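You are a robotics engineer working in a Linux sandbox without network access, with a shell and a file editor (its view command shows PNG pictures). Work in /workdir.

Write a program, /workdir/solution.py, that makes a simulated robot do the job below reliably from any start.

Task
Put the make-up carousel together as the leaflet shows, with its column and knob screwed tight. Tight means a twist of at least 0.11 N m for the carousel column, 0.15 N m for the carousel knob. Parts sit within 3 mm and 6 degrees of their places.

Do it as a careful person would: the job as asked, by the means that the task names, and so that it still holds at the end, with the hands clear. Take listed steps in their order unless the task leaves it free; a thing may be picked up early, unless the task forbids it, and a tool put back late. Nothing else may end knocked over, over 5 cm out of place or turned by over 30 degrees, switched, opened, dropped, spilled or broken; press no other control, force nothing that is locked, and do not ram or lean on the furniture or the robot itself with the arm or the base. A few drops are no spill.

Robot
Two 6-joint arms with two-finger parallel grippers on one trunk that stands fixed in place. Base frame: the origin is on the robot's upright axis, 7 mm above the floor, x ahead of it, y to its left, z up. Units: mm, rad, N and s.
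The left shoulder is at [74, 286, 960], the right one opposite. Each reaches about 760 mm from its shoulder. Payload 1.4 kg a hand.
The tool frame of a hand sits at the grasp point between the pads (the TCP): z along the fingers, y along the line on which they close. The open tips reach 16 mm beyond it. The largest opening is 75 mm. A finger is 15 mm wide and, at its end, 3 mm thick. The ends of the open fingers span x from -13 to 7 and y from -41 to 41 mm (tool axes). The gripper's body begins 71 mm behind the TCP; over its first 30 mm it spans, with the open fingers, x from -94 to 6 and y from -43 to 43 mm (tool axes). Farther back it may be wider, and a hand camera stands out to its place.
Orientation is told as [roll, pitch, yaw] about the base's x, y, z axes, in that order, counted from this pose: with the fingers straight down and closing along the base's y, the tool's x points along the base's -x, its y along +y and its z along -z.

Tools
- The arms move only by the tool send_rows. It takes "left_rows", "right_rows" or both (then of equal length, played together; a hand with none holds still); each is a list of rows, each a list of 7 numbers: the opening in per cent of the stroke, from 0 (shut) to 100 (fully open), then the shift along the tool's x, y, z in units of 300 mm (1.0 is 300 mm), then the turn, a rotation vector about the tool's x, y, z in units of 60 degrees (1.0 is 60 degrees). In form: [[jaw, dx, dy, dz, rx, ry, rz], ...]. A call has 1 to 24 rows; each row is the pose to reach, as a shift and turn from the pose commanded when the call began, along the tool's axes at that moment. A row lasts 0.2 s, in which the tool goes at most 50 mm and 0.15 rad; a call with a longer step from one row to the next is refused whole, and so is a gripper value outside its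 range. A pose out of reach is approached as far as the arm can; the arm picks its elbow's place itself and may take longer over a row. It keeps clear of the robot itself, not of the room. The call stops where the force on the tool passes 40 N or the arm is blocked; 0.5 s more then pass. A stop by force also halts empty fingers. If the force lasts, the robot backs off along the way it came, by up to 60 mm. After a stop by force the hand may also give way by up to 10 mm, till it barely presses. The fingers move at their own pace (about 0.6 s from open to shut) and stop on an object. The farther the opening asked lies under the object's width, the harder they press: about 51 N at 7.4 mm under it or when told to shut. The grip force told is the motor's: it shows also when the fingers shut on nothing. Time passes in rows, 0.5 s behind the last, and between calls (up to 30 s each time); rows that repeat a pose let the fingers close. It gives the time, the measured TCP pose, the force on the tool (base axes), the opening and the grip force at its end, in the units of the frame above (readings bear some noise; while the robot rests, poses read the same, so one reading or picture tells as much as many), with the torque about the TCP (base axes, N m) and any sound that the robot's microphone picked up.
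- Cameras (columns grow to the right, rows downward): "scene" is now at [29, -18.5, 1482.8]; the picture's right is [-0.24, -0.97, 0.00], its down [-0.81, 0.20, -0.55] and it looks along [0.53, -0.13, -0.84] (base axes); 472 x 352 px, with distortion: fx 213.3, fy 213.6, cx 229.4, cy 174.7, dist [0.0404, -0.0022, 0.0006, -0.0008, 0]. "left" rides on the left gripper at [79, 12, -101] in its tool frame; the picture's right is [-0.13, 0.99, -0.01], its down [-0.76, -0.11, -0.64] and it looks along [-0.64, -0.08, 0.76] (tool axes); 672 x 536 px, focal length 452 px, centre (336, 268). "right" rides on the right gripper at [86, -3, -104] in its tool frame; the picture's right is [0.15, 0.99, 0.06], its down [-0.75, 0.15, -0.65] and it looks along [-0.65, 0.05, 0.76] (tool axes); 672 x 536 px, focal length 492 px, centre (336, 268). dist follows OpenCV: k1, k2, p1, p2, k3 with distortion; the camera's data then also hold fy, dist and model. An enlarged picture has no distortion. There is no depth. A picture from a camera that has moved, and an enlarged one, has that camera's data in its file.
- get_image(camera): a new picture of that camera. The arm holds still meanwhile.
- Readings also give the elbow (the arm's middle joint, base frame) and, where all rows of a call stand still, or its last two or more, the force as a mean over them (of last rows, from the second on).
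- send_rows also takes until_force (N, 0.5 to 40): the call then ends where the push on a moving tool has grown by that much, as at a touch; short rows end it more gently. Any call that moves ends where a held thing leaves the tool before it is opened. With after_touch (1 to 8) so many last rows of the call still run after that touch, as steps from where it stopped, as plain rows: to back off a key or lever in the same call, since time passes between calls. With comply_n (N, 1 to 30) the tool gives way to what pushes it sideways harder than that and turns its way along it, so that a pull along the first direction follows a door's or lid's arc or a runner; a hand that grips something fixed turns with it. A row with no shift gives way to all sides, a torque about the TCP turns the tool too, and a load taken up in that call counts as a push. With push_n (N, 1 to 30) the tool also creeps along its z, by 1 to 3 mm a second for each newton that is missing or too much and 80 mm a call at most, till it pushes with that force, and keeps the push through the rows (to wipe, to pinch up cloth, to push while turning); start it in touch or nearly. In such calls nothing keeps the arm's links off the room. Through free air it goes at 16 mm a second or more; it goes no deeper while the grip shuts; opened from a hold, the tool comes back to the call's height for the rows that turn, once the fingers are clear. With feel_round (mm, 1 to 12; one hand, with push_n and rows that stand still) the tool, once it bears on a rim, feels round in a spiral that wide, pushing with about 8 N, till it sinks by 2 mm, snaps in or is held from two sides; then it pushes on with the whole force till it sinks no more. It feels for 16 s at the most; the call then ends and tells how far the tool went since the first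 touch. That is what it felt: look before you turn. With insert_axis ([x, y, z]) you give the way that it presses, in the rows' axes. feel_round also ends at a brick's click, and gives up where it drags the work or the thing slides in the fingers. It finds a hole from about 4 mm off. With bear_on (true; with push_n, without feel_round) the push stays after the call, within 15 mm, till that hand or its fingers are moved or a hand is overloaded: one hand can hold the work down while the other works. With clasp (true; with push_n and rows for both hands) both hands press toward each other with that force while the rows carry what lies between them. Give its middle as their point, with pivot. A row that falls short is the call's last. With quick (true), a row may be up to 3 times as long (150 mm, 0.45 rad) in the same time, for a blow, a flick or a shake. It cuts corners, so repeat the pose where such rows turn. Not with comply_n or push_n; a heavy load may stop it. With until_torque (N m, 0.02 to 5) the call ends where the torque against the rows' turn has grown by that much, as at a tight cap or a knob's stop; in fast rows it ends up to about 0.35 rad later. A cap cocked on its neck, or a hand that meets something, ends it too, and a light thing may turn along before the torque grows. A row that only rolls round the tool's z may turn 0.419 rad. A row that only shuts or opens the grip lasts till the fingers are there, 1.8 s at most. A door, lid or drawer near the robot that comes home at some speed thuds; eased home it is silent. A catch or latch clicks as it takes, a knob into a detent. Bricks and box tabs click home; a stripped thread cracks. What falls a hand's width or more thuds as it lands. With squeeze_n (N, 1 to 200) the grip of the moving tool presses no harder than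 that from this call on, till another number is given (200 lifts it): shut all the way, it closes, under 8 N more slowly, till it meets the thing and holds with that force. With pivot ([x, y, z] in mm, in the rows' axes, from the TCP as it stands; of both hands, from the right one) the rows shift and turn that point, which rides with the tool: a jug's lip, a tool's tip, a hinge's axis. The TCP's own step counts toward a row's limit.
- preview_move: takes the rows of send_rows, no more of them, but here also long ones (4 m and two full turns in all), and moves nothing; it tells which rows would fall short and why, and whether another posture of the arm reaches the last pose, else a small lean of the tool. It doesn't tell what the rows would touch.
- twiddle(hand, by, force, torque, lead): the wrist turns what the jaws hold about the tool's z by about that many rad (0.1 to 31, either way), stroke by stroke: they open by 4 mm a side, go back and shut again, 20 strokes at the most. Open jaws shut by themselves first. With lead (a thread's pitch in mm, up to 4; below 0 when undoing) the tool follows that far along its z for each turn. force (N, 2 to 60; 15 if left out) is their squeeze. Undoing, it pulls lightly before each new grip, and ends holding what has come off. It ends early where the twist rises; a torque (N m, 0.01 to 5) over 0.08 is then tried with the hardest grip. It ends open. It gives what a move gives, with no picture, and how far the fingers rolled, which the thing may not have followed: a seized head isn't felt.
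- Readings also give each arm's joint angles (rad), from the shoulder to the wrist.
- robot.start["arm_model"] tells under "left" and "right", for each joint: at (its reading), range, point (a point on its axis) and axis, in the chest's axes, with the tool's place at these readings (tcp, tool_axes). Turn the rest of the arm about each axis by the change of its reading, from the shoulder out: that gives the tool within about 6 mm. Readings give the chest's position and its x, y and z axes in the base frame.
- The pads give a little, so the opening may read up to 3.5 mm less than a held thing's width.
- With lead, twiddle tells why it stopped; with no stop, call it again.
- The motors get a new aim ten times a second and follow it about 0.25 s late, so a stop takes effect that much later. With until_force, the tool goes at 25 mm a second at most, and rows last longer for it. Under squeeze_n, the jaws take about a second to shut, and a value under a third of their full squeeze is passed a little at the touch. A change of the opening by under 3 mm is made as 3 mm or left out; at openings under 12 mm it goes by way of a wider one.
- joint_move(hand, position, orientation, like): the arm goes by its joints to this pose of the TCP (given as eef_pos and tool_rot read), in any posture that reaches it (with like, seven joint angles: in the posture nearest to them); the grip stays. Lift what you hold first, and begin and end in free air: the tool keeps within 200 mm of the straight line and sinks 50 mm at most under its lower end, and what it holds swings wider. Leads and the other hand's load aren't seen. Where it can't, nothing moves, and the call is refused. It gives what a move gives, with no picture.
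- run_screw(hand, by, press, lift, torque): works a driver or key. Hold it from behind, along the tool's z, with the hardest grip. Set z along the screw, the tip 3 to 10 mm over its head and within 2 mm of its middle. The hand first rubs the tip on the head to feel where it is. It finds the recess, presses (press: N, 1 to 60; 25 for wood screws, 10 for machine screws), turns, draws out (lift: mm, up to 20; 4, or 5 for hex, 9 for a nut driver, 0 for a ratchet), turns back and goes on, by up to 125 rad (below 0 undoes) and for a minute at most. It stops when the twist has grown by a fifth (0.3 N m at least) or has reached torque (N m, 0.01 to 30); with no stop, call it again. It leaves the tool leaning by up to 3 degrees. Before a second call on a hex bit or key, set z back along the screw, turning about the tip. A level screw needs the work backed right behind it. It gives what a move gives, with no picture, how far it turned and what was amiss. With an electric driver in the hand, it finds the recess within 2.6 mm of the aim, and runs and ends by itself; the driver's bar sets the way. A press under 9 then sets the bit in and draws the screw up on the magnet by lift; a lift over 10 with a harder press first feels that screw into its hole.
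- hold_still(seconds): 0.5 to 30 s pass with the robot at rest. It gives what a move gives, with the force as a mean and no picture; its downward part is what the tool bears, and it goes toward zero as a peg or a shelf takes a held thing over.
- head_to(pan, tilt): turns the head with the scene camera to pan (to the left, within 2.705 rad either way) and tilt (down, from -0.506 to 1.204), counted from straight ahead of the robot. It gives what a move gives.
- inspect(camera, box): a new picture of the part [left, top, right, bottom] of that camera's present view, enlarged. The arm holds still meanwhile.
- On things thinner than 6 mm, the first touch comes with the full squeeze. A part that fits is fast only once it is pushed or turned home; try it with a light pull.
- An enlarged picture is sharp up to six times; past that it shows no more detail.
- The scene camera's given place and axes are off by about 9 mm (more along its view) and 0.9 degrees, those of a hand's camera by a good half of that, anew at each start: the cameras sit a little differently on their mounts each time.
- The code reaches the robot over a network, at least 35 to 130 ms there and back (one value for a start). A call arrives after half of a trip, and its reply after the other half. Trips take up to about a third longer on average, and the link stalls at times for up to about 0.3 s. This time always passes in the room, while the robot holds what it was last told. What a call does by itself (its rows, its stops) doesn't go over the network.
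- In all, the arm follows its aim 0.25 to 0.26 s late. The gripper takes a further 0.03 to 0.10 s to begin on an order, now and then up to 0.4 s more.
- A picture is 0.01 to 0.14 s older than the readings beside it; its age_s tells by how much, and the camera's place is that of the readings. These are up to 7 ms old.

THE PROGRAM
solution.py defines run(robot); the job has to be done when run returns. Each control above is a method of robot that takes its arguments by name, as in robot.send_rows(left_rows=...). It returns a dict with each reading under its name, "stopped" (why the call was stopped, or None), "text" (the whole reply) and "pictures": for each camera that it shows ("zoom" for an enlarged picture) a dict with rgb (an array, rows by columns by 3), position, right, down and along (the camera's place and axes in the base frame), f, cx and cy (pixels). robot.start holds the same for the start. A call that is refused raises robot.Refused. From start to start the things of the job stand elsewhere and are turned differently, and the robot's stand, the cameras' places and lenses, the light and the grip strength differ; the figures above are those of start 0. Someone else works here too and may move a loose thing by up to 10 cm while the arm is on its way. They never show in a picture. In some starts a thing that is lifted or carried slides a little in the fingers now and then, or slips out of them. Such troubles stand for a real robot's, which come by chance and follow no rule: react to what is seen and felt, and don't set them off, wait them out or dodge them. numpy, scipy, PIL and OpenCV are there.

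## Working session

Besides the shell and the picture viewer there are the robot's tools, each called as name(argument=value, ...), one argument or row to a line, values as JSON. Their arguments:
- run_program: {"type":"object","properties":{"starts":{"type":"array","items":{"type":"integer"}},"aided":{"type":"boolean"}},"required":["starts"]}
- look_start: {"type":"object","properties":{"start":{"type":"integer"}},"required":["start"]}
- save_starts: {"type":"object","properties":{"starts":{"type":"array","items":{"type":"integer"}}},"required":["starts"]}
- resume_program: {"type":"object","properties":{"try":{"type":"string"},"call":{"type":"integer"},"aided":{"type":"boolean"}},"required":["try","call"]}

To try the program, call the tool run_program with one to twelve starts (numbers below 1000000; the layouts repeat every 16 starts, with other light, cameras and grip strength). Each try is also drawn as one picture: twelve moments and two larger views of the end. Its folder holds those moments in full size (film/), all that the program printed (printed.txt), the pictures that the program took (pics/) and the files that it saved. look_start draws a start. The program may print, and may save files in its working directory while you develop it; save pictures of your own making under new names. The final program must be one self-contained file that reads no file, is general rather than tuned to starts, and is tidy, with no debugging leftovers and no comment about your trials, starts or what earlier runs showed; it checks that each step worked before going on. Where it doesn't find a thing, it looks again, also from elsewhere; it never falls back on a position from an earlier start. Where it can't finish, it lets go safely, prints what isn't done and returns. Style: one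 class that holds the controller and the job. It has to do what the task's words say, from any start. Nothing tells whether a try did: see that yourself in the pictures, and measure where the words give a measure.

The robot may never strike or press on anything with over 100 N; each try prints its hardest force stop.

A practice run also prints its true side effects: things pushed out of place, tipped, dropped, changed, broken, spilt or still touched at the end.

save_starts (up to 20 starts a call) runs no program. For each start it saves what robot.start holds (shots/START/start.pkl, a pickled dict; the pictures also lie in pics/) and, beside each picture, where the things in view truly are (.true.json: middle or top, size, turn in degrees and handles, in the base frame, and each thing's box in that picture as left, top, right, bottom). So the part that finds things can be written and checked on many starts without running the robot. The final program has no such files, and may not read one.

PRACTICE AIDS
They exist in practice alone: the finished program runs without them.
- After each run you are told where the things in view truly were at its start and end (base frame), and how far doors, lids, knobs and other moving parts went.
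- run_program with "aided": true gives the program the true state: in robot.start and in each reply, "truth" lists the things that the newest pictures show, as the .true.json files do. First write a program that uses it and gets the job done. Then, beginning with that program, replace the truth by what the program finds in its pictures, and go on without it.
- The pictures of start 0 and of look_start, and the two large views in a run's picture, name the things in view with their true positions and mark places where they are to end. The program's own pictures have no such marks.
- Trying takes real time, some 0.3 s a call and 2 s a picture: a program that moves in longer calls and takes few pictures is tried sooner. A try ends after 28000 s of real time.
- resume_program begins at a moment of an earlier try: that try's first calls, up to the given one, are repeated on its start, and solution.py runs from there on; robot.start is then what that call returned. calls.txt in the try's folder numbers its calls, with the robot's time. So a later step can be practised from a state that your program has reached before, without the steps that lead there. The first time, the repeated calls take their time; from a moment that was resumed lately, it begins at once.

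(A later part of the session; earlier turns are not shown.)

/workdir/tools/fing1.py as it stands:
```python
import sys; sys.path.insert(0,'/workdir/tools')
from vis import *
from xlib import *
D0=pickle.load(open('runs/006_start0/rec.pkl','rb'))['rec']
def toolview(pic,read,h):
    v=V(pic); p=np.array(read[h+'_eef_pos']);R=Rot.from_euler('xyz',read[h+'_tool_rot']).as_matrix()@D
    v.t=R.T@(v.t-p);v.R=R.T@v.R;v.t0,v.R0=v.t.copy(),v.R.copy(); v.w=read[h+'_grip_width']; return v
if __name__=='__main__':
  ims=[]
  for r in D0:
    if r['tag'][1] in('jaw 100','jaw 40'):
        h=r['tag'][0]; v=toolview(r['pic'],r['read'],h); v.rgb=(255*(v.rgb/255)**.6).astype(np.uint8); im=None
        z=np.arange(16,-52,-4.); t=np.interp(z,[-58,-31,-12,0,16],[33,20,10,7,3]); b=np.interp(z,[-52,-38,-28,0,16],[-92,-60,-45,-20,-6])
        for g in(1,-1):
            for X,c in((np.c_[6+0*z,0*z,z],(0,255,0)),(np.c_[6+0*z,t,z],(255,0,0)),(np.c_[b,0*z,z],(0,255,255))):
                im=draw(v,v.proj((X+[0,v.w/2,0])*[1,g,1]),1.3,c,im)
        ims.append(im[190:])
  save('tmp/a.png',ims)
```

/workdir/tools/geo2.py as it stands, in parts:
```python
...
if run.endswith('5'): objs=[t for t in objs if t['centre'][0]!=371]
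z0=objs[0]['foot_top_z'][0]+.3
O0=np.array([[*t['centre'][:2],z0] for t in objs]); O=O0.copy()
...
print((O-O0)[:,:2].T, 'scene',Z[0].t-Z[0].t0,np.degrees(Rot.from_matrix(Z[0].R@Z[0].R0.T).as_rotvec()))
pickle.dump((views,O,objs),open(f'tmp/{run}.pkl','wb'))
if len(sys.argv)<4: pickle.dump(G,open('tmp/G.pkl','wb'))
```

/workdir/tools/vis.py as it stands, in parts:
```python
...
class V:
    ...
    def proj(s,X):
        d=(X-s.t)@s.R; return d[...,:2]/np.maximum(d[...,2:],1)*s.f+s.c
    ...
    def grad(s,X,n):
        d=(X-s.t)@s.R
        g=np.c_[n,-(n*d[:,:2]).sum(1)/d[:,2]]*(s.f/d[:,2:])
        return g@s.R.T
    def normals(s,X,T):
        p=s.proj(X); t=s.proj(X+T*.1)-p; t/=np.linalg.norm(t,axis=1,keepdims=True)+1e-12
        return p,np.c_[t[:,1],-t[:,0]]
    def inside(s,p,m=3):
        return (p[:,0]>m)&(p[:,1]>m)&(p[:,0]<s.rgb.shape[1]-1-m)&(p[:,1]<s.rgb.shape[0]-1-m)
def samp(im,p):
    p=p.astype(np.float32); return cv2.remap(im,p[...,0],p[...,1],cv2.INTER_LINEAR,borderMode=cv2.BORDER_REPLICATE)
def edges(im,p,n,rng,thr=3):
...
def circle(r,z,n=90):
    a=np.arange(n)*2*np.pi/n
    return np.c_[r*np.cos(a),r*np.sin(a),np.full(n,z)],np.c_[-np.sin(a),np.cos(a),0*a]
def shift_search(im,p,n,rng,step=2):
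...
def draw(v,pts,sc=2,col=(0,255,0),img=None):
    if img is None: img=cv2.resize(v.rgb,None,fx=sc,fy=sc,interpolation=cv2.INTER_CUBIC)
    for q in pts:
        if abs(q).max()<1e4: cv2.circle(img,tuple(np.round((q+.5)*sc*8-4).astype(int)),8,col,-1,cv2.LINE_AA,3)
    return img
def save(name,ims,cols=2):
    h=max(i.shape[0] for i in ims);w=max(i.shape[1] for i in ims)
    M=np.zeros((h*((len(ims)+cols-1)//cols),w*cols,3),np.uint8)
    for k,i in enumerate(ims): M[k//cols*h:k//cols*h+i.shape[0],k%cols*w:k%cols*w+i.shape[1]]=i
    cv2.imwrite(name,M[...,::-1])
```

View /workdir/tmp/a.png

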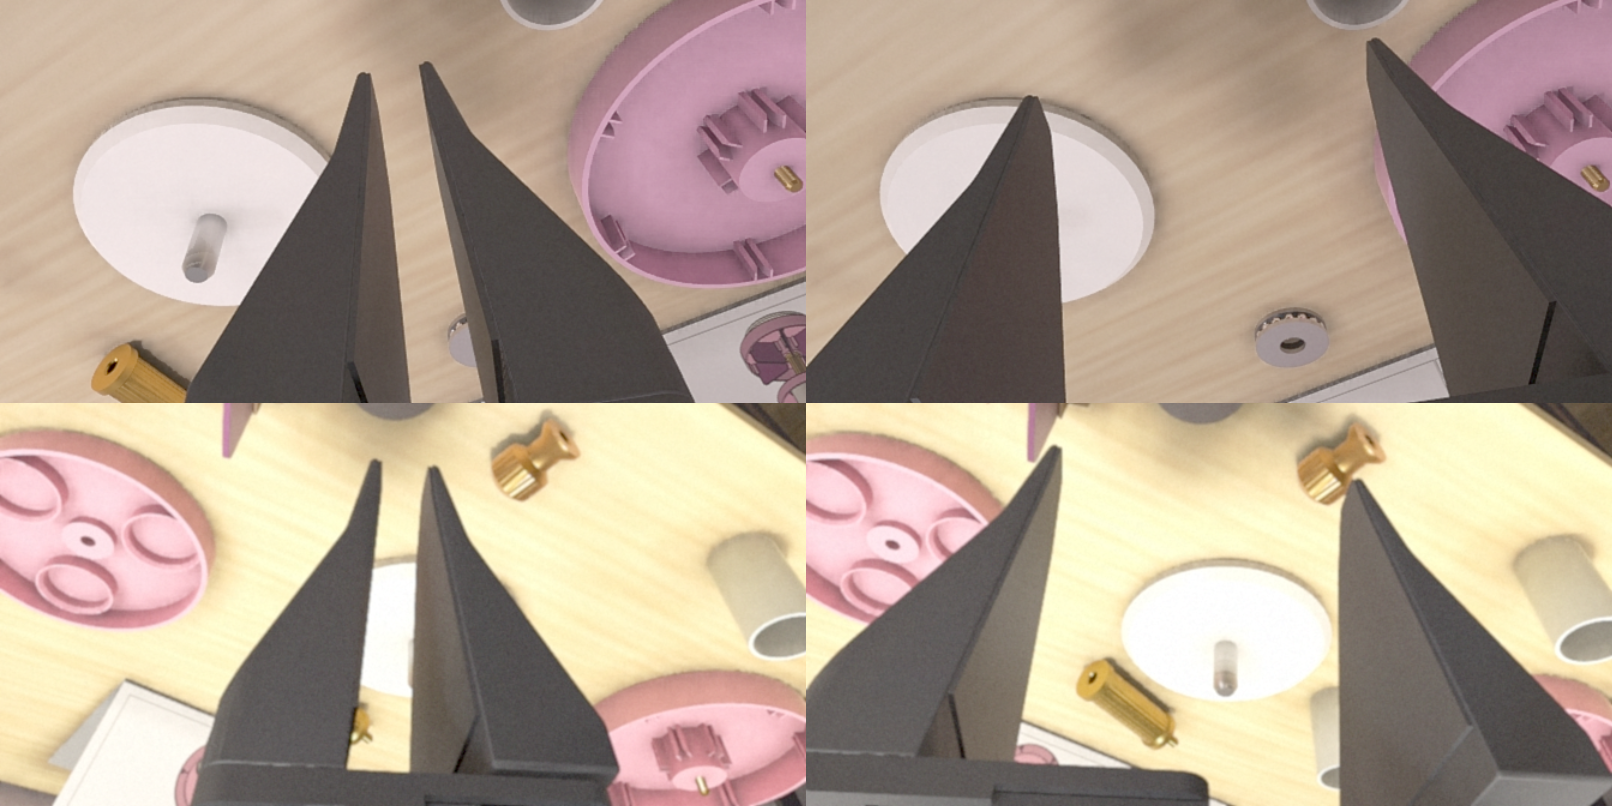

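```bash
cd /workdir && cat > tools/fing2.py <<'E'
import sys; sys.path.insert(0,'/workdir/tools')
from fing1 import *
cams=[]
for s in (1,2,3,4,6,7,8,9,10,11,12,14):
    r=pickle.load(open(f'runs/007_start{s}/rec.pkl','rb'))['rec']
    for h in('left','right'):
        vs=[toolview(x['pic'],x['read'],h) for x in r if x['tag'][0]==h and x['tag'][1].startswith('jaw')]
        for v in vs: v.I=v.im
        cams.append(vs)
Z=np.array([15,12,8,4,0,-4,-8,-10,-12,-14,-16,-20,-26,-32,-38,-44,-50.])[::-1]
T=np.interp(Z,[-58,-31,-12,0,16],[29,17,8,6,2.5]); B=np.interp(Z,[-52,-38,-28,0,16],[-92,-60,-45,-20,-6])
K=len(Z); G=np.r_[T,B,0,0,0,0]  # xf slope, toe, y0
zz=np.arange(14,-50,-1.5)
W=np.array([np.interp(zz,Z,e) for e in np.eye(K)]).T
def model(v):
    X=[];D=[];TT=[]
    for g in(1,-1):
        a=np.c_[6+G[-4]*zz,g*(v.w/2+W@G[:K]),zz]; d=np.zeros((len(zz),3,len(G))); d[:,1,:K]=g*W; d[:,0,-4]=zz
        X.append(a);D.append(d);TT.append(np.gradient(a,axis=0))
        if g*v.t[1]<v.w/2-4:
            a=np.c_[W@G[K:2*K],g*(v.w/2+G[-2]+G[-3]*zz),zz]; d=np.zeros((len(zz),3,len(G))); d[:,0,K:2*K]=W; d[:,1,-2]=g; d[:,1,-3]=g*zz
            X.append(a);D.append(d);TT.append(np.gradient(a,axis=0))
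        if g*v.t[1]>v.w/2+3:
            a=np.c_[6+G[-1]+G[-4]*zz,g*(v.w/2+G[-2]+G[-3]*zz),zz]; d=np.zeros((len(zz),3,len(G))); d[:,0,-4]=zz;d[:,0,-1]=1; d[:,1,-2]=g; d[:,1,-3]=g*zz
            X.append(a);D.append(d);TT.append(np.gradient(a,axis=0))
    X=np.vstack(X);D=np.vstack(D);TT=np.vstack(TT); p,n=v.normals(X,TT); k=v.inside(p)&(p[:,1]<470)
    return X[k],D[k],p[k],n[k]
for vs in cams:
    v=vs[1]; X,D,p,n=model(v); sc,d=shift_search(v.I,p,n,30,1)(p,n)
    for u in vs: u.t=u.t-v.R[:,:2]@d*130/v.f
N=6*len(cams)+len(G); G0=G.copy()
for rng in [12,12,10,8,8,6,6,4,4,3,3,2,2,2,2,2]:
    A=np.zeros((N,N));b=np.zeros(N);rs=[]
    for i,vs in enumerate(cams):
        for v in vs:
            X,D,p,n=model(v); e,w=edges(v.I,p,n,rng,8); w=(w>0)/(1+(e/(rng*.25))**2)/(rng*.4)**2; rs.append(np.median(abs(e)))
            g=v.grad(X,n); J=np.zeros((len(X),N)); J[:,6*i:6*i+3]=-g; J[:,6*i+3:6*i+6]=-np.cross(X-v.t,g); J[:,-len(G):]=np.einsum('ni,nij->nj',g,D)
            A+=(J.T*w)@J;b+=J.T@(w*e)
        k=6*i; Wt=1/np.r_[[3]*3,[.008]*3]**2; A[k:k+6,k:k+6]+=np.diag(Wt); b[k:k+6]-=Wt*np.r_[v.t-v.t0,Rot.from_matrix(v.R@v.R0.T).as_rotvec()]
    k=np.arange(N-len(G),N); sg=np.r_[[5]*(2*K),.01,.02,.5,.5]; A[k,k]+=1/sg**2; b[k]-=(G-G0)/sg**2
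    x=np.linalg.solve(A,b); G+=x[k]
    for i,vs in enumerate(cams):
        for v in vs: v.t=v.t+x[6*i:6*i+3]; v.R=Rot.from_rotvec(x[6*i+3:6*i+6]).as_matrix()@v.R
print(np.array(rs).reshape(-1,3).mean(1))
print(np.c_[Z,G[:K],G[K:2*K]].T, G[-4:]*[100,100,1,1],np.sqrt(np.diag(np.linalg.inv(A)))[-4:]*[100,100,1,1])
E=np.array([np.r_[vs[0].R.T@(vs[0].t-vs[0].t0),100*Rot.from_matrix(vs[0].R0.T@vs[0].R).as_rotvec()] for vs in cams]); print(E.T,E.std(0),E[::2].mean(0))
ims=[]
for vs in (cams[8],cams[19]):
    for v in (vs[0],vs[2]):
        X,D,p,n=model(v); v.rgb=(255*(v.rgb/255)**.6).astype(np.uint8)
        im=draw(v,p,4); im=draw(v,v.proj(np.array([[a,g*v.w/2,16] for a in(6,0,-6) for g in(1,-1)])),4,(255,0,0),im)
        c=(v.proj(np.array([0,v.w/2,0.]))*4).astype(int); ims.append(im[c[1]-220:c[1]+220,c[0]-200:c[0]+200])
save('tmp/a.png',ims,4)
E
python tools/fing2.py
```

```text
[0.15 0.21 0.13 0.2  0.26 0.23 0.24 0.22 0.16 0.37 0.23 0.32 0.26 0.18 0.22 0.16 0.5  0.34 0.38 0.36 0.1  0.12 0.15 0.34]
[[-50.   -44.   -38.   -32.   -26.   -20.   -16.   -14.   -12.   -10.    -8.    -4.     0.     4.     8.    12.    15.  ]
 [ 23.85  21.6   19.11  16.62  14.14  11.66  10.     9.18   8.34   7.67   7.21   6.53   5.82   5.13   4.44   3.74   3.23]
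 [-87.43 -71.74 -54.41 -49.19 -43.8  -38.67 -35.17 -33.42 -31.67 -29.86 -28.18 -24.66 -21.21 -17.63 -12.67  -7.62  -3.8 ]] [-0.78 -5.46  0.38 -0.47] [0.18 0.06 0.03 0.36]
[[  2.94   0.52   3.2    2.65   2.51   0.9   -0.19   5.1    0.26  -4.68   0.65  -4.27  -0.75   7.38  -3.15  -5.7   -2.36  -3.41  -3.04  -3.25  -1.52  -0.36
   -4.86  -4.38]
 [ -0.87  -4.07  -2.24  -5.45  -3.57  -5.66   1.42   0.31   0.26  -2.62   1.04   1.13  -5.75  -0.14  -9.17  -4.08  -5.35   2.11  -2.16  -1.85  -6.78   0.99
    1.26   0.61]
 [ -3.9   -6.16   5.25 -10.24  -1.94  -1.53   4.02   0.53   4.82  -7.5    2.44   1.51  -6.91   4.15  -2.58  -2.68  -7.68   2.59   4.59   4.04  -2.36   3.35
   -1.86  -2.89]
 [ -0.31   1.14  -0.6    1.26   0.39  -0.21  -0.11   0.43   0.11  -0.21   0.48   0.65  -0.45   0.3    1.21   0.44  -0.01  -0.11   0.13   0.61   0.24   0.69
    0.59  -0.62]
 [ -0.35   0.31  -0.54  -0.34  -0.69  -0.58   1.19   0.17   0.06  -0.07   0.04  -0.42  -0.01  -0.24   0.65  -0.47   0.04   0.56  -0.58   0.26  -0.25  -0.54
   -0.02   0.54]
 [  0.05   0.22  -0.71   0.02   0.7    0.86   0.03  -0.18  -0.21   1.15  -1.13   0.11  -0.07  -0.07   0.22  -0.58  -0.9   -0.27   0.41  -1.03  -0.36   0.73
    0.47   0.38]] [3.35 3.06 4.51 0.52 0.46 0.58] [-0.53 -2.66 -0.51  0.14 -0.04 -0.12]
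```

View /workdir/tmp/a.png

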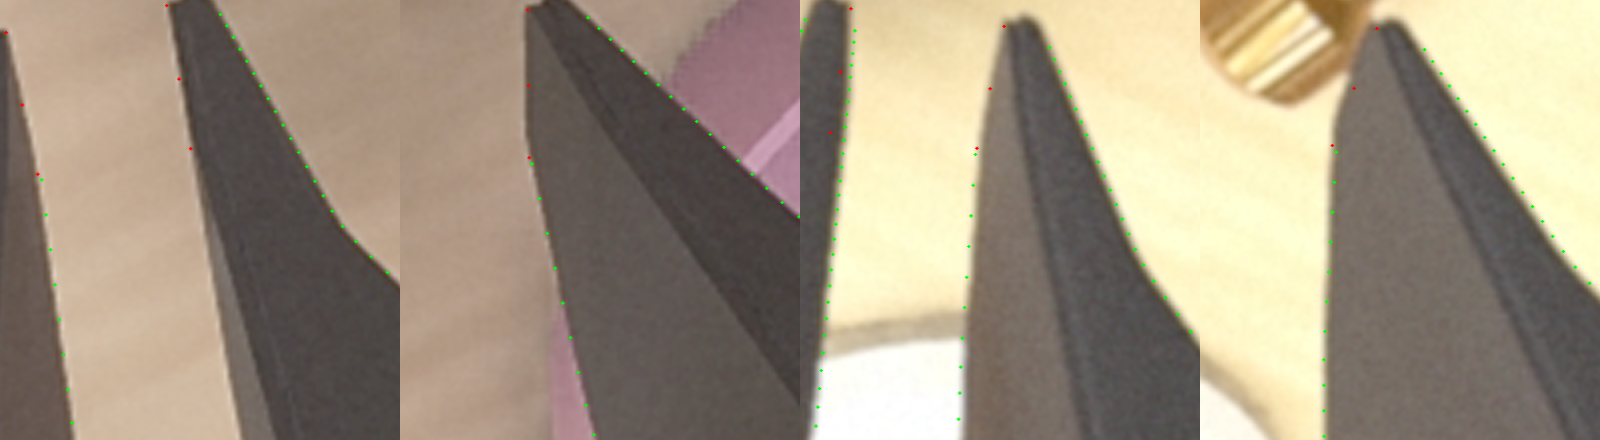

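```bash
cd /workdir && cat > tools/fing2.py <<'E'
import sys; sys.path.insert(0,'/workdir/tools')
from fing1 import *
cams=[]
for s in (1,2,3,4,6,7,8,9,10,11,12,14):
    r=pickle.load(open(f'runs/007_start{s}/rec.pkl','rb'))['rec']
    for h in('left','right'):
        vs=[toolview(x['pic'],x['read'],h) for x in r if x['tag'][0]==h and x['tag'][1].startswith('jaw')]
        for v in vs: v.I=v.im; v.b=0
        cams.append(vs)
# outline polyline: outer front edge, tip, inner back edge
G=np.array([[6,21.6,-44],[6,7.4,-9.6],[6,3.1,15.5],[6,-.5,16],[-4,-.5,16],[-17.6,.15,4],[-49,2.1,-32.]]); G0=G.copy().ravel()
SG=np.array([[.1,3,.01],[.1,3,3],[.1,3,.01],[.1,1,.1],[3,1,.3],[3,1,3],[3,2,.01]]).ravel()
def model(v):
    X=[];D=[];TT=[]
    for g in(1,-1):
        for i,n in((0,14),(1,12),(3,5),(4,7),(5,14)):
            if i>2 and g*v.t[1]>v.w/2-8: continue
            for u in np.linspace(.12,.88,n):
                m=np.array([1,g,1]); X.append((G[i]*(1-u)+G[i+1]*u+[0,v.w/2,0])*m); TT.append((G[i+1]-G[i])*m*g*.1)
                d=np.zeros((3,G.size)); d[:,3*i:3*i+3]=np.diag(m)*(1-u); d[:,3*i+3:3*i+6]=np.diag(m)*u; D.append(d)
    X=np.array(X);D=np.array(D);TT=np.array(TT); p,n=v.normals(X,TT); k=v.inside(p)&(p[:,1]<490)
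    return X[k],D[k],p[k],n[k]
for vs in cams:
    v=vs[1]; X,D,p,n=model(v); sc,d=shift_search(v.I,p,n,30,1)(p,n)
    for u in vs: u.t=u.t-v.R[:,:2]@d*130/v.f
N=7*len(cams)+G.size
for rng in [12,12,10,8,8,6,6,4,4,3,3,2,2,2,2,2]:
    A=np.zeros((N,N));b=np.zeros(N);rs=[]
    for i,vs in enumerate(cams):
        for v in vs:
            X,D,p,n=model(v); e,w=edges(v.I,p+n*v.b,n,rng,8); w=(w>0)/(1+(e/(rng*.25))**2)/(rng*.3)**2; rs.append(np.median(abs(e)))
            g=v.grad(X,n); J=np.zeros((len(X),N)); J[:,7*i:7*i+3]=-g; J[:,7*i+3:7*i+6]=-np.cross(X-v.t,g);J[:,7*i+6]=1; J[:,-G.size:]=np.einsum('ni,nij->nj',g,D)
            A+=(J.T*w)@J;b+=J.T@(w*e)
        k=7*i; Wt=1/np.r_[[3]*3,[.006]*3,.5]**2; A[k:k+7,k:k+7]+=np.diag(Wt); b[k:k+7]-=Wt*np.r_[v.t-v.t0,Rot.from_matrix(v.R@v.R0.T).as_rotvec(),v.b]
    k=np.arange(N-G.size,N); A[k,k]+=1/SG**2; b[k]-=(G.ravel()-G0)/SG**2
    x=np.linalg.solve(A,b); G+=x[k].reshape(-1,3)
    for i,vs in enumerate(cams):
        for v in vs: v.t=v.t+x[7*i:7*i+3]; v.R=Rot.from_rotvec(x[7*i+3:7*i+6]).as_matrix()@v.R; v.b+=x[7*i+6]
print(np.array(rs).reshape(-1,3).mean(1)); sd=np.sqrt(np.diag(np.linalg.inv(A)))
print(np.c_[G,sd[k].reshape(-1,3)],sd[:7])
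E=np.array([np.r_[vs[0].R.T@(vs[0].t-vs[0].t0),100*Rot.from_matrix(vs[0].R0.T@vs[0].R).as_rotvec(),vs[0].b] for vs in cams]); print(E.std(0),E[::2].mean(0),E[1::2].mean(0),E[:,6])
ims=[]
for vs in (cams[8],cams[19]):
    for v in (vs[0],vs[2]):
        X,D,p,n=model(v); v.rgb=(255*(v.rgb/255)**.6).astype(np.uint8)
        im=draw(v,p,4); im=draw(v,v.proj(G+[0,v.w/2,0]),4,(255,0,0),im)
        c=(v.proj(np.array([0,v.w/2,6.]))*4).astype(int); ims.append(im[c[1]-220:c[1]+220,c[0]-200:c[0]+200])
save('tmp/a.png',ims,4)
E
python tools/fing2.py
```

```text
[0.12 0.15 0.12 0.18 0.25 0.18 0.25 0.2  0.15 0.28 0.18 0.28 0.25 0.14 0.2  0.14 0.46 0.33 0.34 0.26 0.1  0.09 0.13 0.28]
[[  6.18  21.09 -44.     0.07   0.08   0.01]
 [  5.99   7.59 -11.5    0.07   0.03   0.18]
 [  5.78   2.9   15.5    0.07   0.05   0.01]
 [  6.     0.11  16.03   0.1    0.05   0.1 ]
 [ -4.98   0.03  15.96   0.16   0.04   0.2 ]
 [-17.66   0.07   2.13   0.32   0.04   0.39]
 [-48.5    2.14 -32.     0.26   0.05   0.01]] [0.22 0.13 0.23 0.   0.   0.   0.13]
[3.35 3.07 4.44 0.5  0.47 0.56 0.31] [-0.61 -1.77 -1.43  0.2   0.01 -0.12 -0.07] [-0.74 -0.73 -2.31  0.28 -0.11  0.11  0.09] [ 0.16  0.42 -0.12 -0.02  0.45 -0.24 -0.25 -0.17  0.02 -0.46 -0.16  0.   -0.36 -0.19 -0.16  0.07 -0.27  0.48  0.13  0.93 -0.14  0.07 -0.14  0.15]
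```

View /workdir/tmp/a.png

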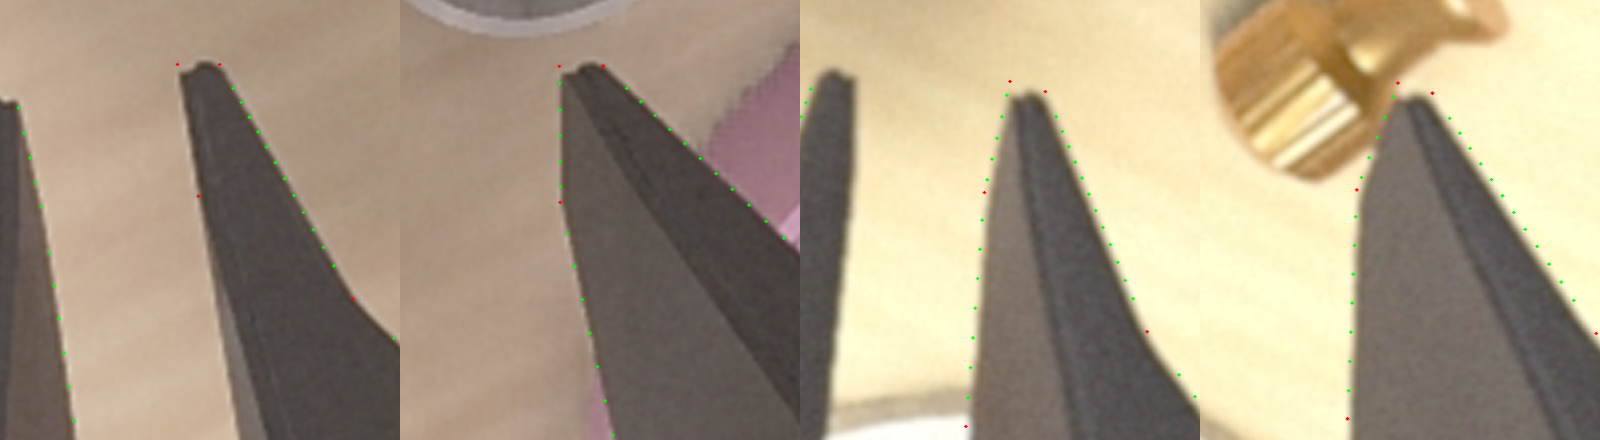

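```bash
cd /workdir
cat tools/kin1.py; sed -i 's/^pickle.dump((views,O,objs)/for v in views: v.rgb=None\npickle.dump((views,O,objs)/' tools/geo2.py
export OMP_NUM_THREADS=1 OPENBLAS_NUM_THREADS=1
python - <<'E' > /tmp/jobs
import pickle
for s in (1,3,4,6,8,9,12,14,2,10):
    T=pickle.load(open(f'runs/007_start{s}/rec.pkl','rb'))['rec'][0]['truth']
    d={t['name']:t['size'][0] for t in T if 'size' in t}
    print(f'007_start{s}',round((d['carousel foot']+d['lower carousel tier']+d['upper carousel tier'])/(144+188+148),4),'x')
E
cat /tmp/jobs; time (cat /tmp/jobs | xargs -P2 -L1 sh -c 'python tools/geo2.py $0 $1 $2 > tmp/$0.txt 2>&1'); for f in tmp/007*.txt; do sed -n 2p $f | cut -c1-330; done
```

```text
import sys; sys.path.insert(0,'/workdir/tools')
from vis import *
from xlib import *
def chain(h,p,R):
    q=ik(h,p,R); a=q[0]; e=np.array([np.cos(a),np.sin(a),0]); n=np.array([-np.sin(a),np.cos(a),0]); Z=np.array([0,0,1.])
    P1=BASE[h];P2=P1+20*e;P3=P2+264*(e*np.sin(q[1])+Z*np.cos(q[1])); W=p-R@[44,0,166.6]
    u=R[:,2]-n*(n@R[:,2]);u/=np.linalg.norm(u);P4=W-74*u
    return q,np.array([P1,P2,P3,P4,W,W]),np.array([Z,n,n,n,np.cross(u,n),R[:,2]])
def data(run,h):
    views,O,objs=pickle.load(open(f'tmp/{run}.pkl','rb'))
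    out=[]
    for v in views:
        if v.kind!=h: continue
        p=np.array(v.read[h+'_eef_pos']);R=Rot.from_euler('xyz',v.read[h+'_tool_rot']).as_matrix()@D
        y=np.r_[v.t-v.t0,Rot.from_matrix(v.R@v.R0.T).as_rotvec()]
        out.append((v,p,R,y,*chain(h,p,R)))
    return out
if __name__=='__main__':
  for run in('004_start0','004_start5'):
    for h in BASE:
        print(run,h)
        for v,p,R,y,q,P,A in data(run,h)[:10]:
            dp=v.t+v.R@v.R0.T@(p-v.t0)-p
            sd=np.sqrt(np.diag(np.linalg.inv(v.H+np.eye(6)*1e-6)))
            print(q,'dTCP',dp.round(1),'rot(tool)',np.degrees(R.T@y[3:]),'sd %.2f %.2f rms %.2f'%(sd[:3].max(),np.degrees(sd[3:].max()),v.rms))
007_start1 1.0729 x
007_start3 0.9729 x
007_start4 0.9729 x
007_start6 1.0813 x
007_start8 1.025 x
007_start9 1.0312 x
007_start12 0.9875 x
007_start14 0.9375 x
007_start2 0.9563 x
007_start10 0.9667 x
[0.79, 0.96, 0.95, 1.41, 0.28, 0.2, 0.15, 0.12, 0.14, 0.15, 0.16, 0.45, 0.14, 0.12, 0.41, 0.14, 0.65, 0.38, 0.53, 0.57, 0.11, 0.12, 0.14, 0.13, 0.37, 0.15, 0.42, 0.33, 0.16, 0.51, 0.81, 0.61, 0.18, 0.17, 0.14, 0.11, 0.14, 0.13, 0.33, 0.14, 0.13, 0.15, 0.14, 0.18, 0.98, 0.23, 0.13, 0.16, 0.14, 0.9, 0.13, 0.12, 0.14, 0.75]
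[0.11, 0.08, 0.13, 0.11, 0.1, 0.91, 0.91, 0.58, 0.75, 0.13, 0.6, 0.46, 0.14, 0.35, 0.8, 0.12, 0.13, 0.12, 0.28, 0.13, 0.49, 0.68, 0.96, 0.56, 0.69, 0.41, 0.58, 0.94, 0.13, 0.57, 1.35, 1.13, 0.19, 0.9, 0.15, 0.15, 0.6, 0.89, 0.18, 0.14, 0.46, 0.72, 0.48, 0.21, 0.18, 0.23, 0.79, 0.72, 0.18, 0.19, 0.22]
[0.17, 0.25, 0.86, 0.57, 0.92, 0.91, 1.05, 0.59, 0.33, 0.24, 0.14, 0.74, 0.42, 0.14, 0.22, 0.14, 0.44, 0.14, 0.12, 0.16, 0.43, 0.15, 0.14, 0.13, 0.14, 0.2, 0.12, 0.76, 0.62, 0.13, 0.14, 0.21, 0.2, 0.12, 0.46, 0.12, 0.17, 0.17, 0.13, 0.14, 0.15, 0.43, 0.23, 0.16, 0.14, 0.22, 0.18, 0.13, 0.13, 0.13, 0.21, 0.22, 0.14, 0.28, 0.2, 0.
[0.1, 0.12, 0.18, 0.17, 0.39, 0.17, 0.12, 0.11, 0.13, 0.21, 0.18, 0.12, 0.16, 0.11, 0.13, 0.17, 0.11, 0.11, 0.11, 0.09, 0.13, 0.14, 0.13, 0.2, 0.1, 0.11, 0.15, 0.16, 0.14, 0.41, 0.17, 0.12, 0.17, 0.55, 0.12, 0.15, 0.15, 0.21, 0.11, 0.17, 0.49, 0.42, 0.16, 0.55, 0.12, 0.11, 0.13, 0.13, 0.15, 0.17, 0.15, 0.15, 0.48, 0.68]
[0.12, 0.09, 0.11, 0.18, 0.12, 0.2, 0.85, 0.74, 0.58, 0.65, 0.54, 0.33, 0.56, 0.79, 0.79, 0.67, 0.61, 0.33, 0.41, 0.42, 0.32, 0.25, 0.86, 0.15, 0.6, 0.78, 0.85, 0.65, 0.92, 0.49, 0.75, 0.69, 0.24, 0.49, 0.51, 0.51, 0.62, 0.68, 0.89, 0.63, 0.67, 0.8, 0.61, 0.16, 0.62, 0.21, 0.13, 0.6, 0.61, 0.58]
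[0.24, 0.54, 0.61, 0.96, 0.86, 0.82, 0.14, 0.11, 0.12, 0.21, 0.29, 0.28, 0.29, 0.15, 0.16, 0.36, 0.51, 0.33, 0.17, 0.27, 0.27, 0.29, 0.48, 0.29, 0.31, 0.27, 0.14, 0.14, 0.14, 0.11, 0.35, 0.17, 0.17, 0.13, 0.67, 0.51, 0.13, 0.52, 0.18, 0.24, 0.15, 0.12, 0.56, 0.71, 0.22, 0.15, 0.73, 0.6, 0.17, 0.7, 0.13, 0.2, 0.13, 0.23, 0.16, 0.
[0.09, 0.11, 0.12, 0.13, 0.55, 0.1, 0.09, 0.57, 0.39, 0.1, 0.57, 0.59, 0.1, 0.09, 0.15, 0.19, 0.47, 0.44, 0.11, 0.53, 0.45, 0.13, 0.15, 0.51, 0.49, 0.16, 0.1, 0.11, 0.12, 1.45, 1.23, 0.12, 0.13, 0.31, 0.43, 0.13, 0.1, 0.63, 0.12, 0.46, 0.53, 0.49, 0.14, 0.6, 0.13, 0.2, 0.51, 0.13, 0.12, 0.14, 0.18, 0.62, 0.29, 0.54]
[0.08, 0.09, 0.12, 0.1, 0.09, 0.49, 0.5, 0.12, 0.52, 0.36, 0.43, 0.14, 0.86, 0.15, 0.12, 0.17, 0.14, 0.16, 0.46, 0.16, 0.13, 0.21, 0.12, 0.1, 0.11, 0.11, 0.15, 0.16, 0.15, 0.12, 0.52, 0.6, 0.27, 0.38, 0.12, 0.64, 0.15, 0.59, 0.48, 0.15, 0.12, 0.1, 0.16, 0.52, 0.1, 0.49, 0.58, 0.14, 0.47, 0.14, 0.19, 0.29, 0.66, 0.14, 0.18]
[0.34, 0.47, 0.94, 1.06, 0.85, 0.89, 0.67, 0.68, 0.9, 0.85, 0.93, 0.88, 0.95, 0.9, 0.84, 0.55, 0.3, 0.49, 0.36, 0.63, 0.39, 0.68, 0.54, 0.2, 0.31, 0.1, 0.93, 0.12, 0.62, 0.26, 0.24, 0.12, 0.7, 0.11, 0.34, 0.44, 0.12, 0.83, 0.33, 0.78, 0.44, 0.58, 0.21, 0.12, 0.7, 0.46, 0.45, 0.21, 0.18, 0.55, 0.12, 0.32, 0.15, 0.13]
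[0.15, 0.14, 0.2, 0.18, 1.01, 0.78, 0.18, 0.15, 0.12, 0.99, 0.24, 0.66, 0.9, 0.93, 0.71, 0.55, 0.11, 0.11, 0.1, 0.17, 0.1, 0.13, 0.14, 0.15, 0.13, 0.12, 0.08, 0.15, 0.8, 0.12, 0.61, 0.18, 0.14, 0.11, 0.09, 0.61, 0.17, 0.2, 0.93, 0.15, 0.99, 0.38, 0.78, 0.25, 0.15, 0.45, 0.93, 0.21, 0.18, 0.72, 0.27, 0.27, 0.13, 0.13, 0.14, 0.12]
real	1m28.448s
user	2m53.220s
sys	0m1.785s
```

```bash
cd /workdir && python - <<'E'
import pickle,numpy as np
st=pickle.load(open('shots/3/start.pkl','rb'))
for j in st['arm_model']['right']['joints'] if 'joints' in st['arm_model']['right'] else st['arm_model']['right'].items(): print(j)
print({k:v for k,v in st['pictures']['left'].items() if k!='rgb'})
print([k for k in st])
E
cat > /tmp/a.py <<'E'
import sys; sys.path.insert(0,'tools')
from vis import *
for s in (1,2,3,4,6,7,8,9,10,11,12,14):
    r=pickle.load(open(f'runs/007_start{s}/rec.pkl','rb'))['rec']
    T=r[0]['truth']; z=T[0]['foot_top_z'][0]; sc=T[0]['size'][0]/144
    vs=[V(x['pic']) for x in r if x['tag']==('zoom','tile')]
    out={}
    for t in T:
        n=t['name'].replace('carousel ','').split()[0]; c=np.array([*t['centre'][:2],z])
        P={'foot':circle(45,14)[0],'ball':circle(16,11)[0],'lower':circle(55,4)[0],'upper':circle(45,4)[0],'brush':circle(3,18)[0],'divider':circle(3,45)[0],'column':circle(4,15)[0],'knob':circle(3,14)[0]}.get(n)
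        for n,P in ((n,P),('table',circle(100,0)[0] if n=='foot' else None)):
          if P is None: continue
          for v in vs:
            p=v.proj(P*sc+c); p=p[v.inside(p)]
            if len(p): out.setdefault(n,[]).append(samp(v.rgb,p[None])[0])
    print(s,end=' ')
    for n in out:
        m=np.median(np.vstack(out[n]),0)+4.; print(f'{n[:3]} {m[1]:3.0f} {100*np.log(m[0]/m[1]):3.0f} {100*np.log(m[2]/m[1]):3.0f}',end='|')
    print()
E
python /tmp/a.py
```

```text
('at', [0.18151, 0.111, 0.0, 1.54113, 1.4844, 1.56556, 0.18396])
('range', [[-2.58309, 3.01942], [-1.53589, 2.05949], [0.0, 0.0], [0.03491, 3.05433], [-1.53589, 1.53589], [0.03491, 3.10669], [-2.05949, 2.05949]])
('point', [[60.0, -300.0, -40.9], [79.7, -296.4, 0.0], [79.7, -296.4, 0.0], [108.4, -291.1, 262.4], [353.4, -246.1, 302.3], [392.6, -238.9, 228.5], [353.9, -245.9, 193.0]])
('axis', [[0.0, 0.0, 1.0], [-0.1806, 0.9836, 0.0], [0.0, 0.0, 0.0], [-0.1806, 0.9836, 0.0], [-0.1806, 0.9836, 0.0], [-0.9836, -0.1806, -0.0051], [0.004, 0.0061, -1.0]])
('slides', [False, False, False, False, False, False, False])
('tcp', [310.4, -245.0, 61.8])
('tool_axes', [[-1.0, 0.0024, -0.004], [0.0024, 1.0, 0.0061], [0.004, 0.0061, -1.0]])
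{'position': array([ 208.8,  418.7, 1066.7]), 'right': array([ 0.0507,  0.9977, -0.0457]), 'down': array([ 0.7992, -0.013 ,  0.6009]), 'along': array([ 0.5989, -0.0669, -0.798 ]), 'f': 413.5, 'cx': 336.0, 'cy': 268.0, 'age_s': 0.082}
['stopped', 'text', 'time_s', 'left_eef_pos', 'left_tool_rot', 'left_force', 'left_wrist_torque', 'left_grip_width', 'left_grip_force', 'left_joint angles', 'left_elbow', 'right_eef_pos', 'right_tool_rot', 'right_force', 'right_wrist_torque', 'right_grip_width', 'right_grip_force', 'right_joint angles', 'right_elbow', 'chest position', 'chest axes', 'head pan, tilt', 'pictures', 'arm_model']
1 foo 214  -0  -2|tab 210   6 -17|bal 159   4  -9|low 145  31   8|div  46  59   2|upp 135  33  10|bru 129  12 -17|col 191   6 -38|kno  73  35 -72|
2 foo 235   0  -5|tab 185   5 -16|bal 136   1  -3|low 147  31  12|div  66  48 -18|upp 148  31  13|bru 150   6 -20|col 108  28 -92|kno 102  30 -64|
3 foo 217   1 -15|tab 177  11 -19|bal 146   7 -18|low 138  31  -8|div  37  52 -32|upp 132  31 -13|bru 132  10 -25|col  90  17 -19|kno  92  34 -112|
4 foo 218   2 -18|tab 160   6 -49|bal 140   7 -41|low 136  39 -11|div  36  39 -49|upp 120  41 -11|bru 178   8 -26|col 108  15 -43|kno  93  20 -96|
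6 foo 259   0   0|tab 207  18 -34|bal 146  15 -14|low 145  45  14|div  55  78  -5|upp 143  45  15|bru 189  12 -17|col 109  42 -108|kno 112  48 -82|
7 foo 195   1  -4|tab 165   3 -22|bal 142   1  -6|low 123  33   4|div  58  32 -23|upp 126  33   5|bru 106   6 -26|col 171  13 -35|kno 141   5 -24|
8 foo 245   6  -1|tab 177  14 -32|bal 114  12   2|low 130  48  13|div  35  60  13|upp 136  46  13|bru 172  13 -11|col 168  22 -43|kno  88  35 -94|
9 foo 258   0 -15|tab 198  15 -33|bal 186   6 -11|low 126  39   4|div  33  69  -6|upp 142  35   3|bru 121  17 -24|col 160  18 -67|kno  79  38 -97|
10 foo 235   0 -11|tab 200  10 -42|bal 236   4  -7|low 161  38   7|div  50  71  15|upp 156  40   8|bru 150  20 -26|col 110  34 -94|kno 162  26 -96|
11 foo 225   3  -8|tab 210  13 -33|bal 163   9 -20|low 148  42   6|div  39  56 -18|upp 151  42   6|bru 170  18 -29|col 133  25 -85|kno 186  19 -32|
12 foo 202   1  -8|tab 150  15 -16|bal  80  16 -19|low 128  36   6|div  27  58   4|upp 132  35   6|bru 170   4 -11|col 171  19 -45|kno  47  23 -31|
14 foo 201  16  -9|tab 162  22 -26|bal 149  21 -16|low 113  53   6|div  39  63 -14|upp 118  52   7|bru 123  25 -24|col 119  22 -23|kno 139  25 -26|
```

```bash
mkdir -p /workdir/src && cd /workdir && cat > src/a_geometry.py <<'E'
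"""Put the make-up carousel together with two soft arms and three cameras.

One Kalman filter holds the errors of the arms and cameras, the table's height,
the parts' scale and every part's pose. It is fed by fitting the parts' outlines
to the edges in the pictures. Grips and paths are chosen by reach and clearance.

Lengths are in mm, angles in rad. Poses are 4x4 matrices; twists are
(shift, turn). The world frame is the base frame raised to the table top.
"""
import itertools
from types import SimpleNamespace as Record

import cv2
import numpy as np
from scipy.spatial.transform import Rotation

DEG = np.pi / 180
UP = np.array([0.0, 0.0, 1.0])


# ---------------------------------------------------------------- rigid motions

def shift(x=0.0, y=0.0, z=0.0):
    """Translations; the arguments may be arrays."""
    offset = np.stack(np.broadcast_arrays(x, y, z), -1)
    out = np.tile(np.eye(4), offset.shape[:-1] + (1, 1))
    out[..., :3, 3] = offset
    return out


def turn(axis, angle):
    """Rotations about the axis 'x', 'y' or 'z'; the angle may be an array."""
    i, j = {"x": (1, 2), "y": (2, 0), "z": (0, 1)}[axis]
    out = np.tile(np.eye(4), np.shape(angle) + (1, 1))
    out[..., i, i] = out[..., j, j] = np.cos(angle)
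    out[..., j, i] = np.sin(angle)
    out[..., i, j] = -np.sin(angle)
    return out


def inverse(pose):
    return np.linalg.inv(pose)


def apply(pose, points):
    """The points (n, 3) as moved by each of the poses."""
    return points @ np.swapaxes(pose[..., :3, :3], -1, -2) + pose[..., None, :3, 3]


def length(vectors):
    return np.sqrt(np.einsum("...i,...i->...", vectors, vectors))


def unit(vectors):
    return vectors / (length(vectors)[..., None] + 1e-12)


def wrap(angle, period=2 * np.pi):
    return (angle + period / 2) % period - period / 2


def motion(twist):
    """The screw motions that twists (..., 6) stand for."""
    twist = np.asarray(twist, float)
    v, w = twist[..., :3], twist[..., 3:]
    angle = np.maximum(length(w), 1e-4)[..., None]
    across = np.cross(w, v)
    offset = (v + across * (1 - np.cos(angle)) / angle ** 2
              + np.cross(w, across) * (angle - np.sin(angle)) / angle ** 3)
    out = shift(*np.moveaxis(offset, -1, 0))
    out[..., :3, :3] = Rotation.from_rotvec(w.copy()).as_matrix()
    return out


def turn_vector(pose):
    return Rotation.from_matrix(pose[..., :3, :3].copy()).as_rotvec()


def adjoint(pose):
    """Carries twists from the pose's own frame to the frame it is given in."""
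    out = np.zeros((6, 6))
    out[:3, :3] = out[3:, 3:] = pose[:3, :3]
    out[:3, 3:] = np.cross(pose[:3, 3], pose[:3, :3].T).T
    return out


def swing(source, target, point):
    """The least rotation about a point that lays one direction on another."""
    axis = np.cross(source, target)
    w = unit(axis) * np.arctan2(length(axis), np.dot(source, target))
    return shift(*point) @ motion(np.r_[0, 0, 0, w]) @ shift(*-point)


def heading(pose):
    return np.arctan2(pose[..., 1, 0], pose[..., 0, 0])


def straight(start, end, count):
    """Poses on the straight way from start (left out) to end."""
    share = np.arange(1, count + 1)[:, None] / count
    out = start @ motion(share * np.r_[0, 0, 0, turn_vector(inverse(start) @ end)])
    out[:, :3, 3] += share * (end - start)[:3, 3]
    return out


def grid(*axes):
    """All combinations of the axes' values, as one flat array for each axis."""
    return [a.ravel() for a in np.meshgrid(*axes, indexing="ij")]


# ---------------------------------------------------------------- arms and hands

JOINT_AXES = "zyyyxz"
UPPER_ARM, FOREARM, WRIST = 264.0, 252.3, 74.0
LINKS = [shift(), shift(x=20), shift(z=UPPER_ARM), shift(z=FOREARM), shift(z=WRIST), shift()]
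TOOL = shift(44, 0, 166.6)
TOOL_DOWN = turn("y", np.pi)
JOINT_LOW = np.array([-2.5, -1.53, 0.2, -1.29, -1.53, -2.05])
JOINT_HIGH = np.array([2.5, 2.05, 2.81, 1.77, 1.53, 2.05])
JOINT_USUAL = np.array([0, 0.5, 1.26, 0.74, 0, 0])
LINK_WEIGHTS = np.array([13.7, 9.8, 7.8, 5.9])
STROKE = 74.9

# A finger's outline in the hand camera: tool axes, y counted from its pad.
FINGER_OUTSIDE = np.array([(6.2, 21.1, -44), (6, 7.6, -11.5), (5.8, 2.9, 15.5)])
FINGER_BACK = np.array([(6, 0.1, 16), (-5, 0, 16), (-17.7, 0.1, 2.1), (-48.5, 2.1, -32)])

# Spread of each joint's reading error, by term: offset, gain, sine and cosine of
# once and twice the angle, sag for each N m, and play by the last direction.
JOINT_ERRORS = 0.01 * np.array([
    [1.5, 0.6, 0.3, 0.3, 0.1, 0.1, 0.0, 0.2],
    [1.5, 0.8, 0.3, 0.3, 0.1, 0.1, 0.2, 0.05],
    [1.5, 0.8, 0.3, 0.3, 0.1, 0.1, 0.2, 0.05],
    [3.0, 0.8, 0.3, 0.3, 0.1, 0.1, 1.0, 0.05],
    [2.0, 0.8, 0.3, 0.3, 0.1, 0.1, 1.5, 0.1],
    [3.5, 0.8, 0.3, 0.3, 0.1, 0.1, 0.0, 0.1]])
# Spread of the errors in the arm's build: (joint, twist component, spread).
BUILD_ERRORS = [(0, 0, 3), (0, 1, 3), (0, 2, 3), (0, 3, 0.012), (0, 4, 0.018), (1, 1, 2),
                (1, 0, 1.5), (1, 2, 2), (2, 2, 2), (3, 2, 2), (5, 2, 1.5), (5, 0, 1), (5, 1, 1),
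                (1, 5, 0.003), (2, 5, 0.003), (3, 5, 0.003), (5, 3, 0.003), (5, 4, 0.003)]


def joint_frames(base, joints):
    """The frames of an arm's six joints and of its tool, for joints (..., 6)."""
    frames = [base]
    for k, axis in enumerate(JOINT_AXES):
        frames.append(frames[-1] @ LINKS[k] @ turn(axis, joints[..., k]))
    return frames[1:] + [frames[-1] @ TOOL]


def joints_for(base, tool):
    """The joint angles for tool poses; out of reach, the elbow's is below zero."""
    wrist = inverse(base) @ tool @ inverse(TOOL)
    yaw = np.arctan2(wrist[..., 1, 3], wrist[..., 0, 3])
    wrist = turn("z", -yaw) @ wrist
    pitch = np.arctan2(wrist[..., 0, 2], wrist[..., 2, 2]) % (2 * np.pi)
    out = wrist[..., 0, 3] - LINKS[1][0, 3] - WRIST * np.sin(pitch)
    up = wrist[..., 2, 3] - WRIST * np.cos(pitch)
    cosine = (out ** 2 + up ** 2 - UPPER_ARM ** 2 - FOREARM ** 2) / (2 * UPPER_ARM * FOREARM)
    elbow = np.arccos(np.clip(cosine, -1, 1)) - np.maximum(cosine - 1, 0)
    shoulder = np.arctan2(out, up) - np.arctan2(FOREARM * np.sin(elbow),
                                                UPPER_ARM + FOREARM * np.cos(elbow))
    return np.stack([yaw, shoulder, elbow, pitch - shoulder - elbow,
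                     -np.arcsin(np.clip(wrist[..., 1, 2], -1, 1)),
                     np.arctan2(wrist[..., 1, 0], wrist[..., 1, 1])], -1)


def joint_room(joints):
    """How far the tightest joint is from its limit."""
    return np.minimum(joints - JOINT_LOW, JOINT_HIGH - joints).min(-1)


def error_twists(frames, joints, directions):
    """For each joint, the twists that unit errors give the arm beyond it."""
    points = [frame[:3, 3] for frame in frames]
    centres = np.array([(points[1] + points[2]) / 2, (points[2] + points[3]) / 2,
                        points[4], points[5] + 57 * frames[5][:3, 2]])
    width = JOINT_ERRORS.shape[1]
    twists = np.zeros((6, 6, JOINT_ERRORS.size + len(BUILD_ERRORS)))
    for k, (axis, first) in enumerate(zip(JOINT_AXES, (0, 0, 1, 2, 3, 3))):
        carry = adjoint(frames[k])
        screw = carry[:, 3 + "xyz".index(axis)]
        lever = LINK_WEIGHTS[first:] @ (centres[first:] - points[k]) / 1000
        q = joints[k] - JOINT_USUAL[k]
        terms = [1, q, np.sin(q), np.cos(q), np.sin(2 * q), np.cos(2 * q),
                 lever[0] * screw[4] - lever[1] * screw[3], directions[k]]
        twists[k, :, k * width:(k + 1) * width] = np.outer(screw, JOINT_ERRORS[k] * terms)
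        for i, (joint, component, spread) in enumerate(BUILD_ERRORS, JOINT_ERRORS.size):
            if joint == k:
                twists[k, :, i] = carry[:, component] * spread
    return twists


def hand_balls(opening, camera):
    """Balls (x, y, z, radius) that fill the hand, in tool axes."""
    balls = []
    for z, thickness, back, count in (
            (14.4, 3.2, -6.5, 4), (11, 3.7, -10, 4), (7, 4.4, -13, 4), (2.5, 5.2, -17.5, 4),
            (-3, 6.1, -22, 4), (-9, 7.2, -28, 4), (-16, 9.5, -34, 4), (-24, 12.8, -41, 4),
            (-34, 17, -52, 3), (-46, 22, -78, 4), (-62, 34, -94, 4)):
        radius = thickness / 2
        for x, side in zip(*grid(np.linspace(6.5 - radius, back + radius, count), (1, -1))):
            balls.append((x, side * (opening / 2 + radius), z, radius))
    balls += [(x, y, -73, 23) for x, y in zip(*grid((-76, -43, -11), (-29, 0, 29)))]
    balls += [(-44, 0, -108, 33), (-44, 0, -135, 36), (-44, 0, -167, 42)]
    balls += [(x, camera[1] * x / 80, -124, 11) for x in (0, 20, 40, 60)]
    balls += [(camera[0] + 5, camera[1], camera[2] - 18, 18)]
    return np.array(balls, float)


def arm_balls(frames):
    """Balls (x, y, z, radius) along an arm's links."""
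    points = [frame[..., :3, 3] for frame in frames]
    centres = np.stack([points[k] + (points[k + 1] - points[k]) * share
                        for k in (1, 2) for share in np.linspace(1 / 6, 1, 6)], -2)
    return np.concatenate([centres, np.full(centres.shape[:-1] + (1,), 45.0)], -1)


def move_balls(pose, balls):
    centres = apply(pose, balls[:, :3])
    return np.concatenate([centres, np.broadcast_to(balls[:, 3:], centres.shape[:-1] + (1,))], -1)


# ---------------------------------------------------------------- the parts

def segment_edge(start, end, spacing=3.0):
    """Edge points (x, y, z, direction) along a straight edge."""
    start, end = np.array(start, float), np.array(end, float)
    count = max(2, int(length(end - start) / spacing))
    share = (np.arange(count)[:, None] + 0.5) / count
    return np.c_[start + share * (end - start), np.tile(unit(end - start), (count, 1))]


def circle_edge(radius, z, x=0.0):
    """Edge points (x, y, z, direction) along a level circle."""
    a = np.linspace(0, 2 * np.pi, int(8 + 0.85 * radius), endpoint=False)
    return np.c_[x + radius * np.cos(a), radius * np.sin(a), z + 0 * a,
                 -np.sin(a), np.cos(a), 0 * a]


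def all_round(edges, fold):
    """The edge points, repeated evenly round the z axis."""
    both = np.vstack(edges).reshape(-1, 3)
    return apply(turn("z", np.arange(fold) * 2 * np.pi / fold), both).reshape(-1, 6)


def make_shape(colour, tubes=(), boxes=(), circles=(), walls=(), marks=(), fold=1):
    """A part at scale 1, standing on its origin.

    Its body is made of tubes (x, y, inner and outer radius, bottom, top) and of
    boxes (yaw, low corner, high corner). Its outline is made of circles (radius,
    z), of the flanks of round walls (radius and z at both ends), and of marks:
    edges that come fold times round the axis and tell how it is turned.
    """
    tubes, boxes = np.reshape(tubes, (-1, 6)), np.reshape(boxes, (-1, 7))
    marks = all_round(marks, fold) if len(marks) else np.zeros((0, 6))
    edges = np.vstack([marks] + [circle_edge(*circle) for circle in circles])
    return Record(colour=colour, tubes=tubes, boxes=boxes, edges=edges, marks=len(marks),
                  walls=walls, fold=fold, radius=length(edges[:, :2]).max(),
                  height=max([*tubes[:, 5], *boxes[:, 6]]))


def rib_edges():
    edges = []
    for side, (root, end) in itertools.product((1, -1), ((20, 27.7), (91, 83.5))):
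        edges += [segment_edge((root, side * y, z), (end, side * y, z), 2.5)
                  for y, z in ((5, 28), (1.75, 24))]
        edges += [segment_edge((end, side * y, 4), (end, side * y, z), 5)
                  for y, z in ((5, 28), (1.75, 24))]
    return edges


def divider_edges():
    corners = [(-35, 0), (-35, 44), (-34.2, 47), (-32, 49.2), (-29, 50)]
    corners += [(-x, z) for x, z in corners[::-1]]
    return [segment_edge((a[0], 1.5, a[1]), (b[0], 1.5, b[1]))
            for a, b in zip(corners, corners[1:] + corners[:1])]


SEAT_OFFSET = 47.5
SLOT_OFFSET = 55.5
SEATS = turn("z", np.arange(3) * 120 * DEG) @ shift(SEAT_OFFSET, 0, 4)
SLOTS = turn("z", np.arange(6) * 60 * DEG) @ shift(SLOT_OFFSET, 0, 4)
SHAPES = {
    "foot": make_shape(
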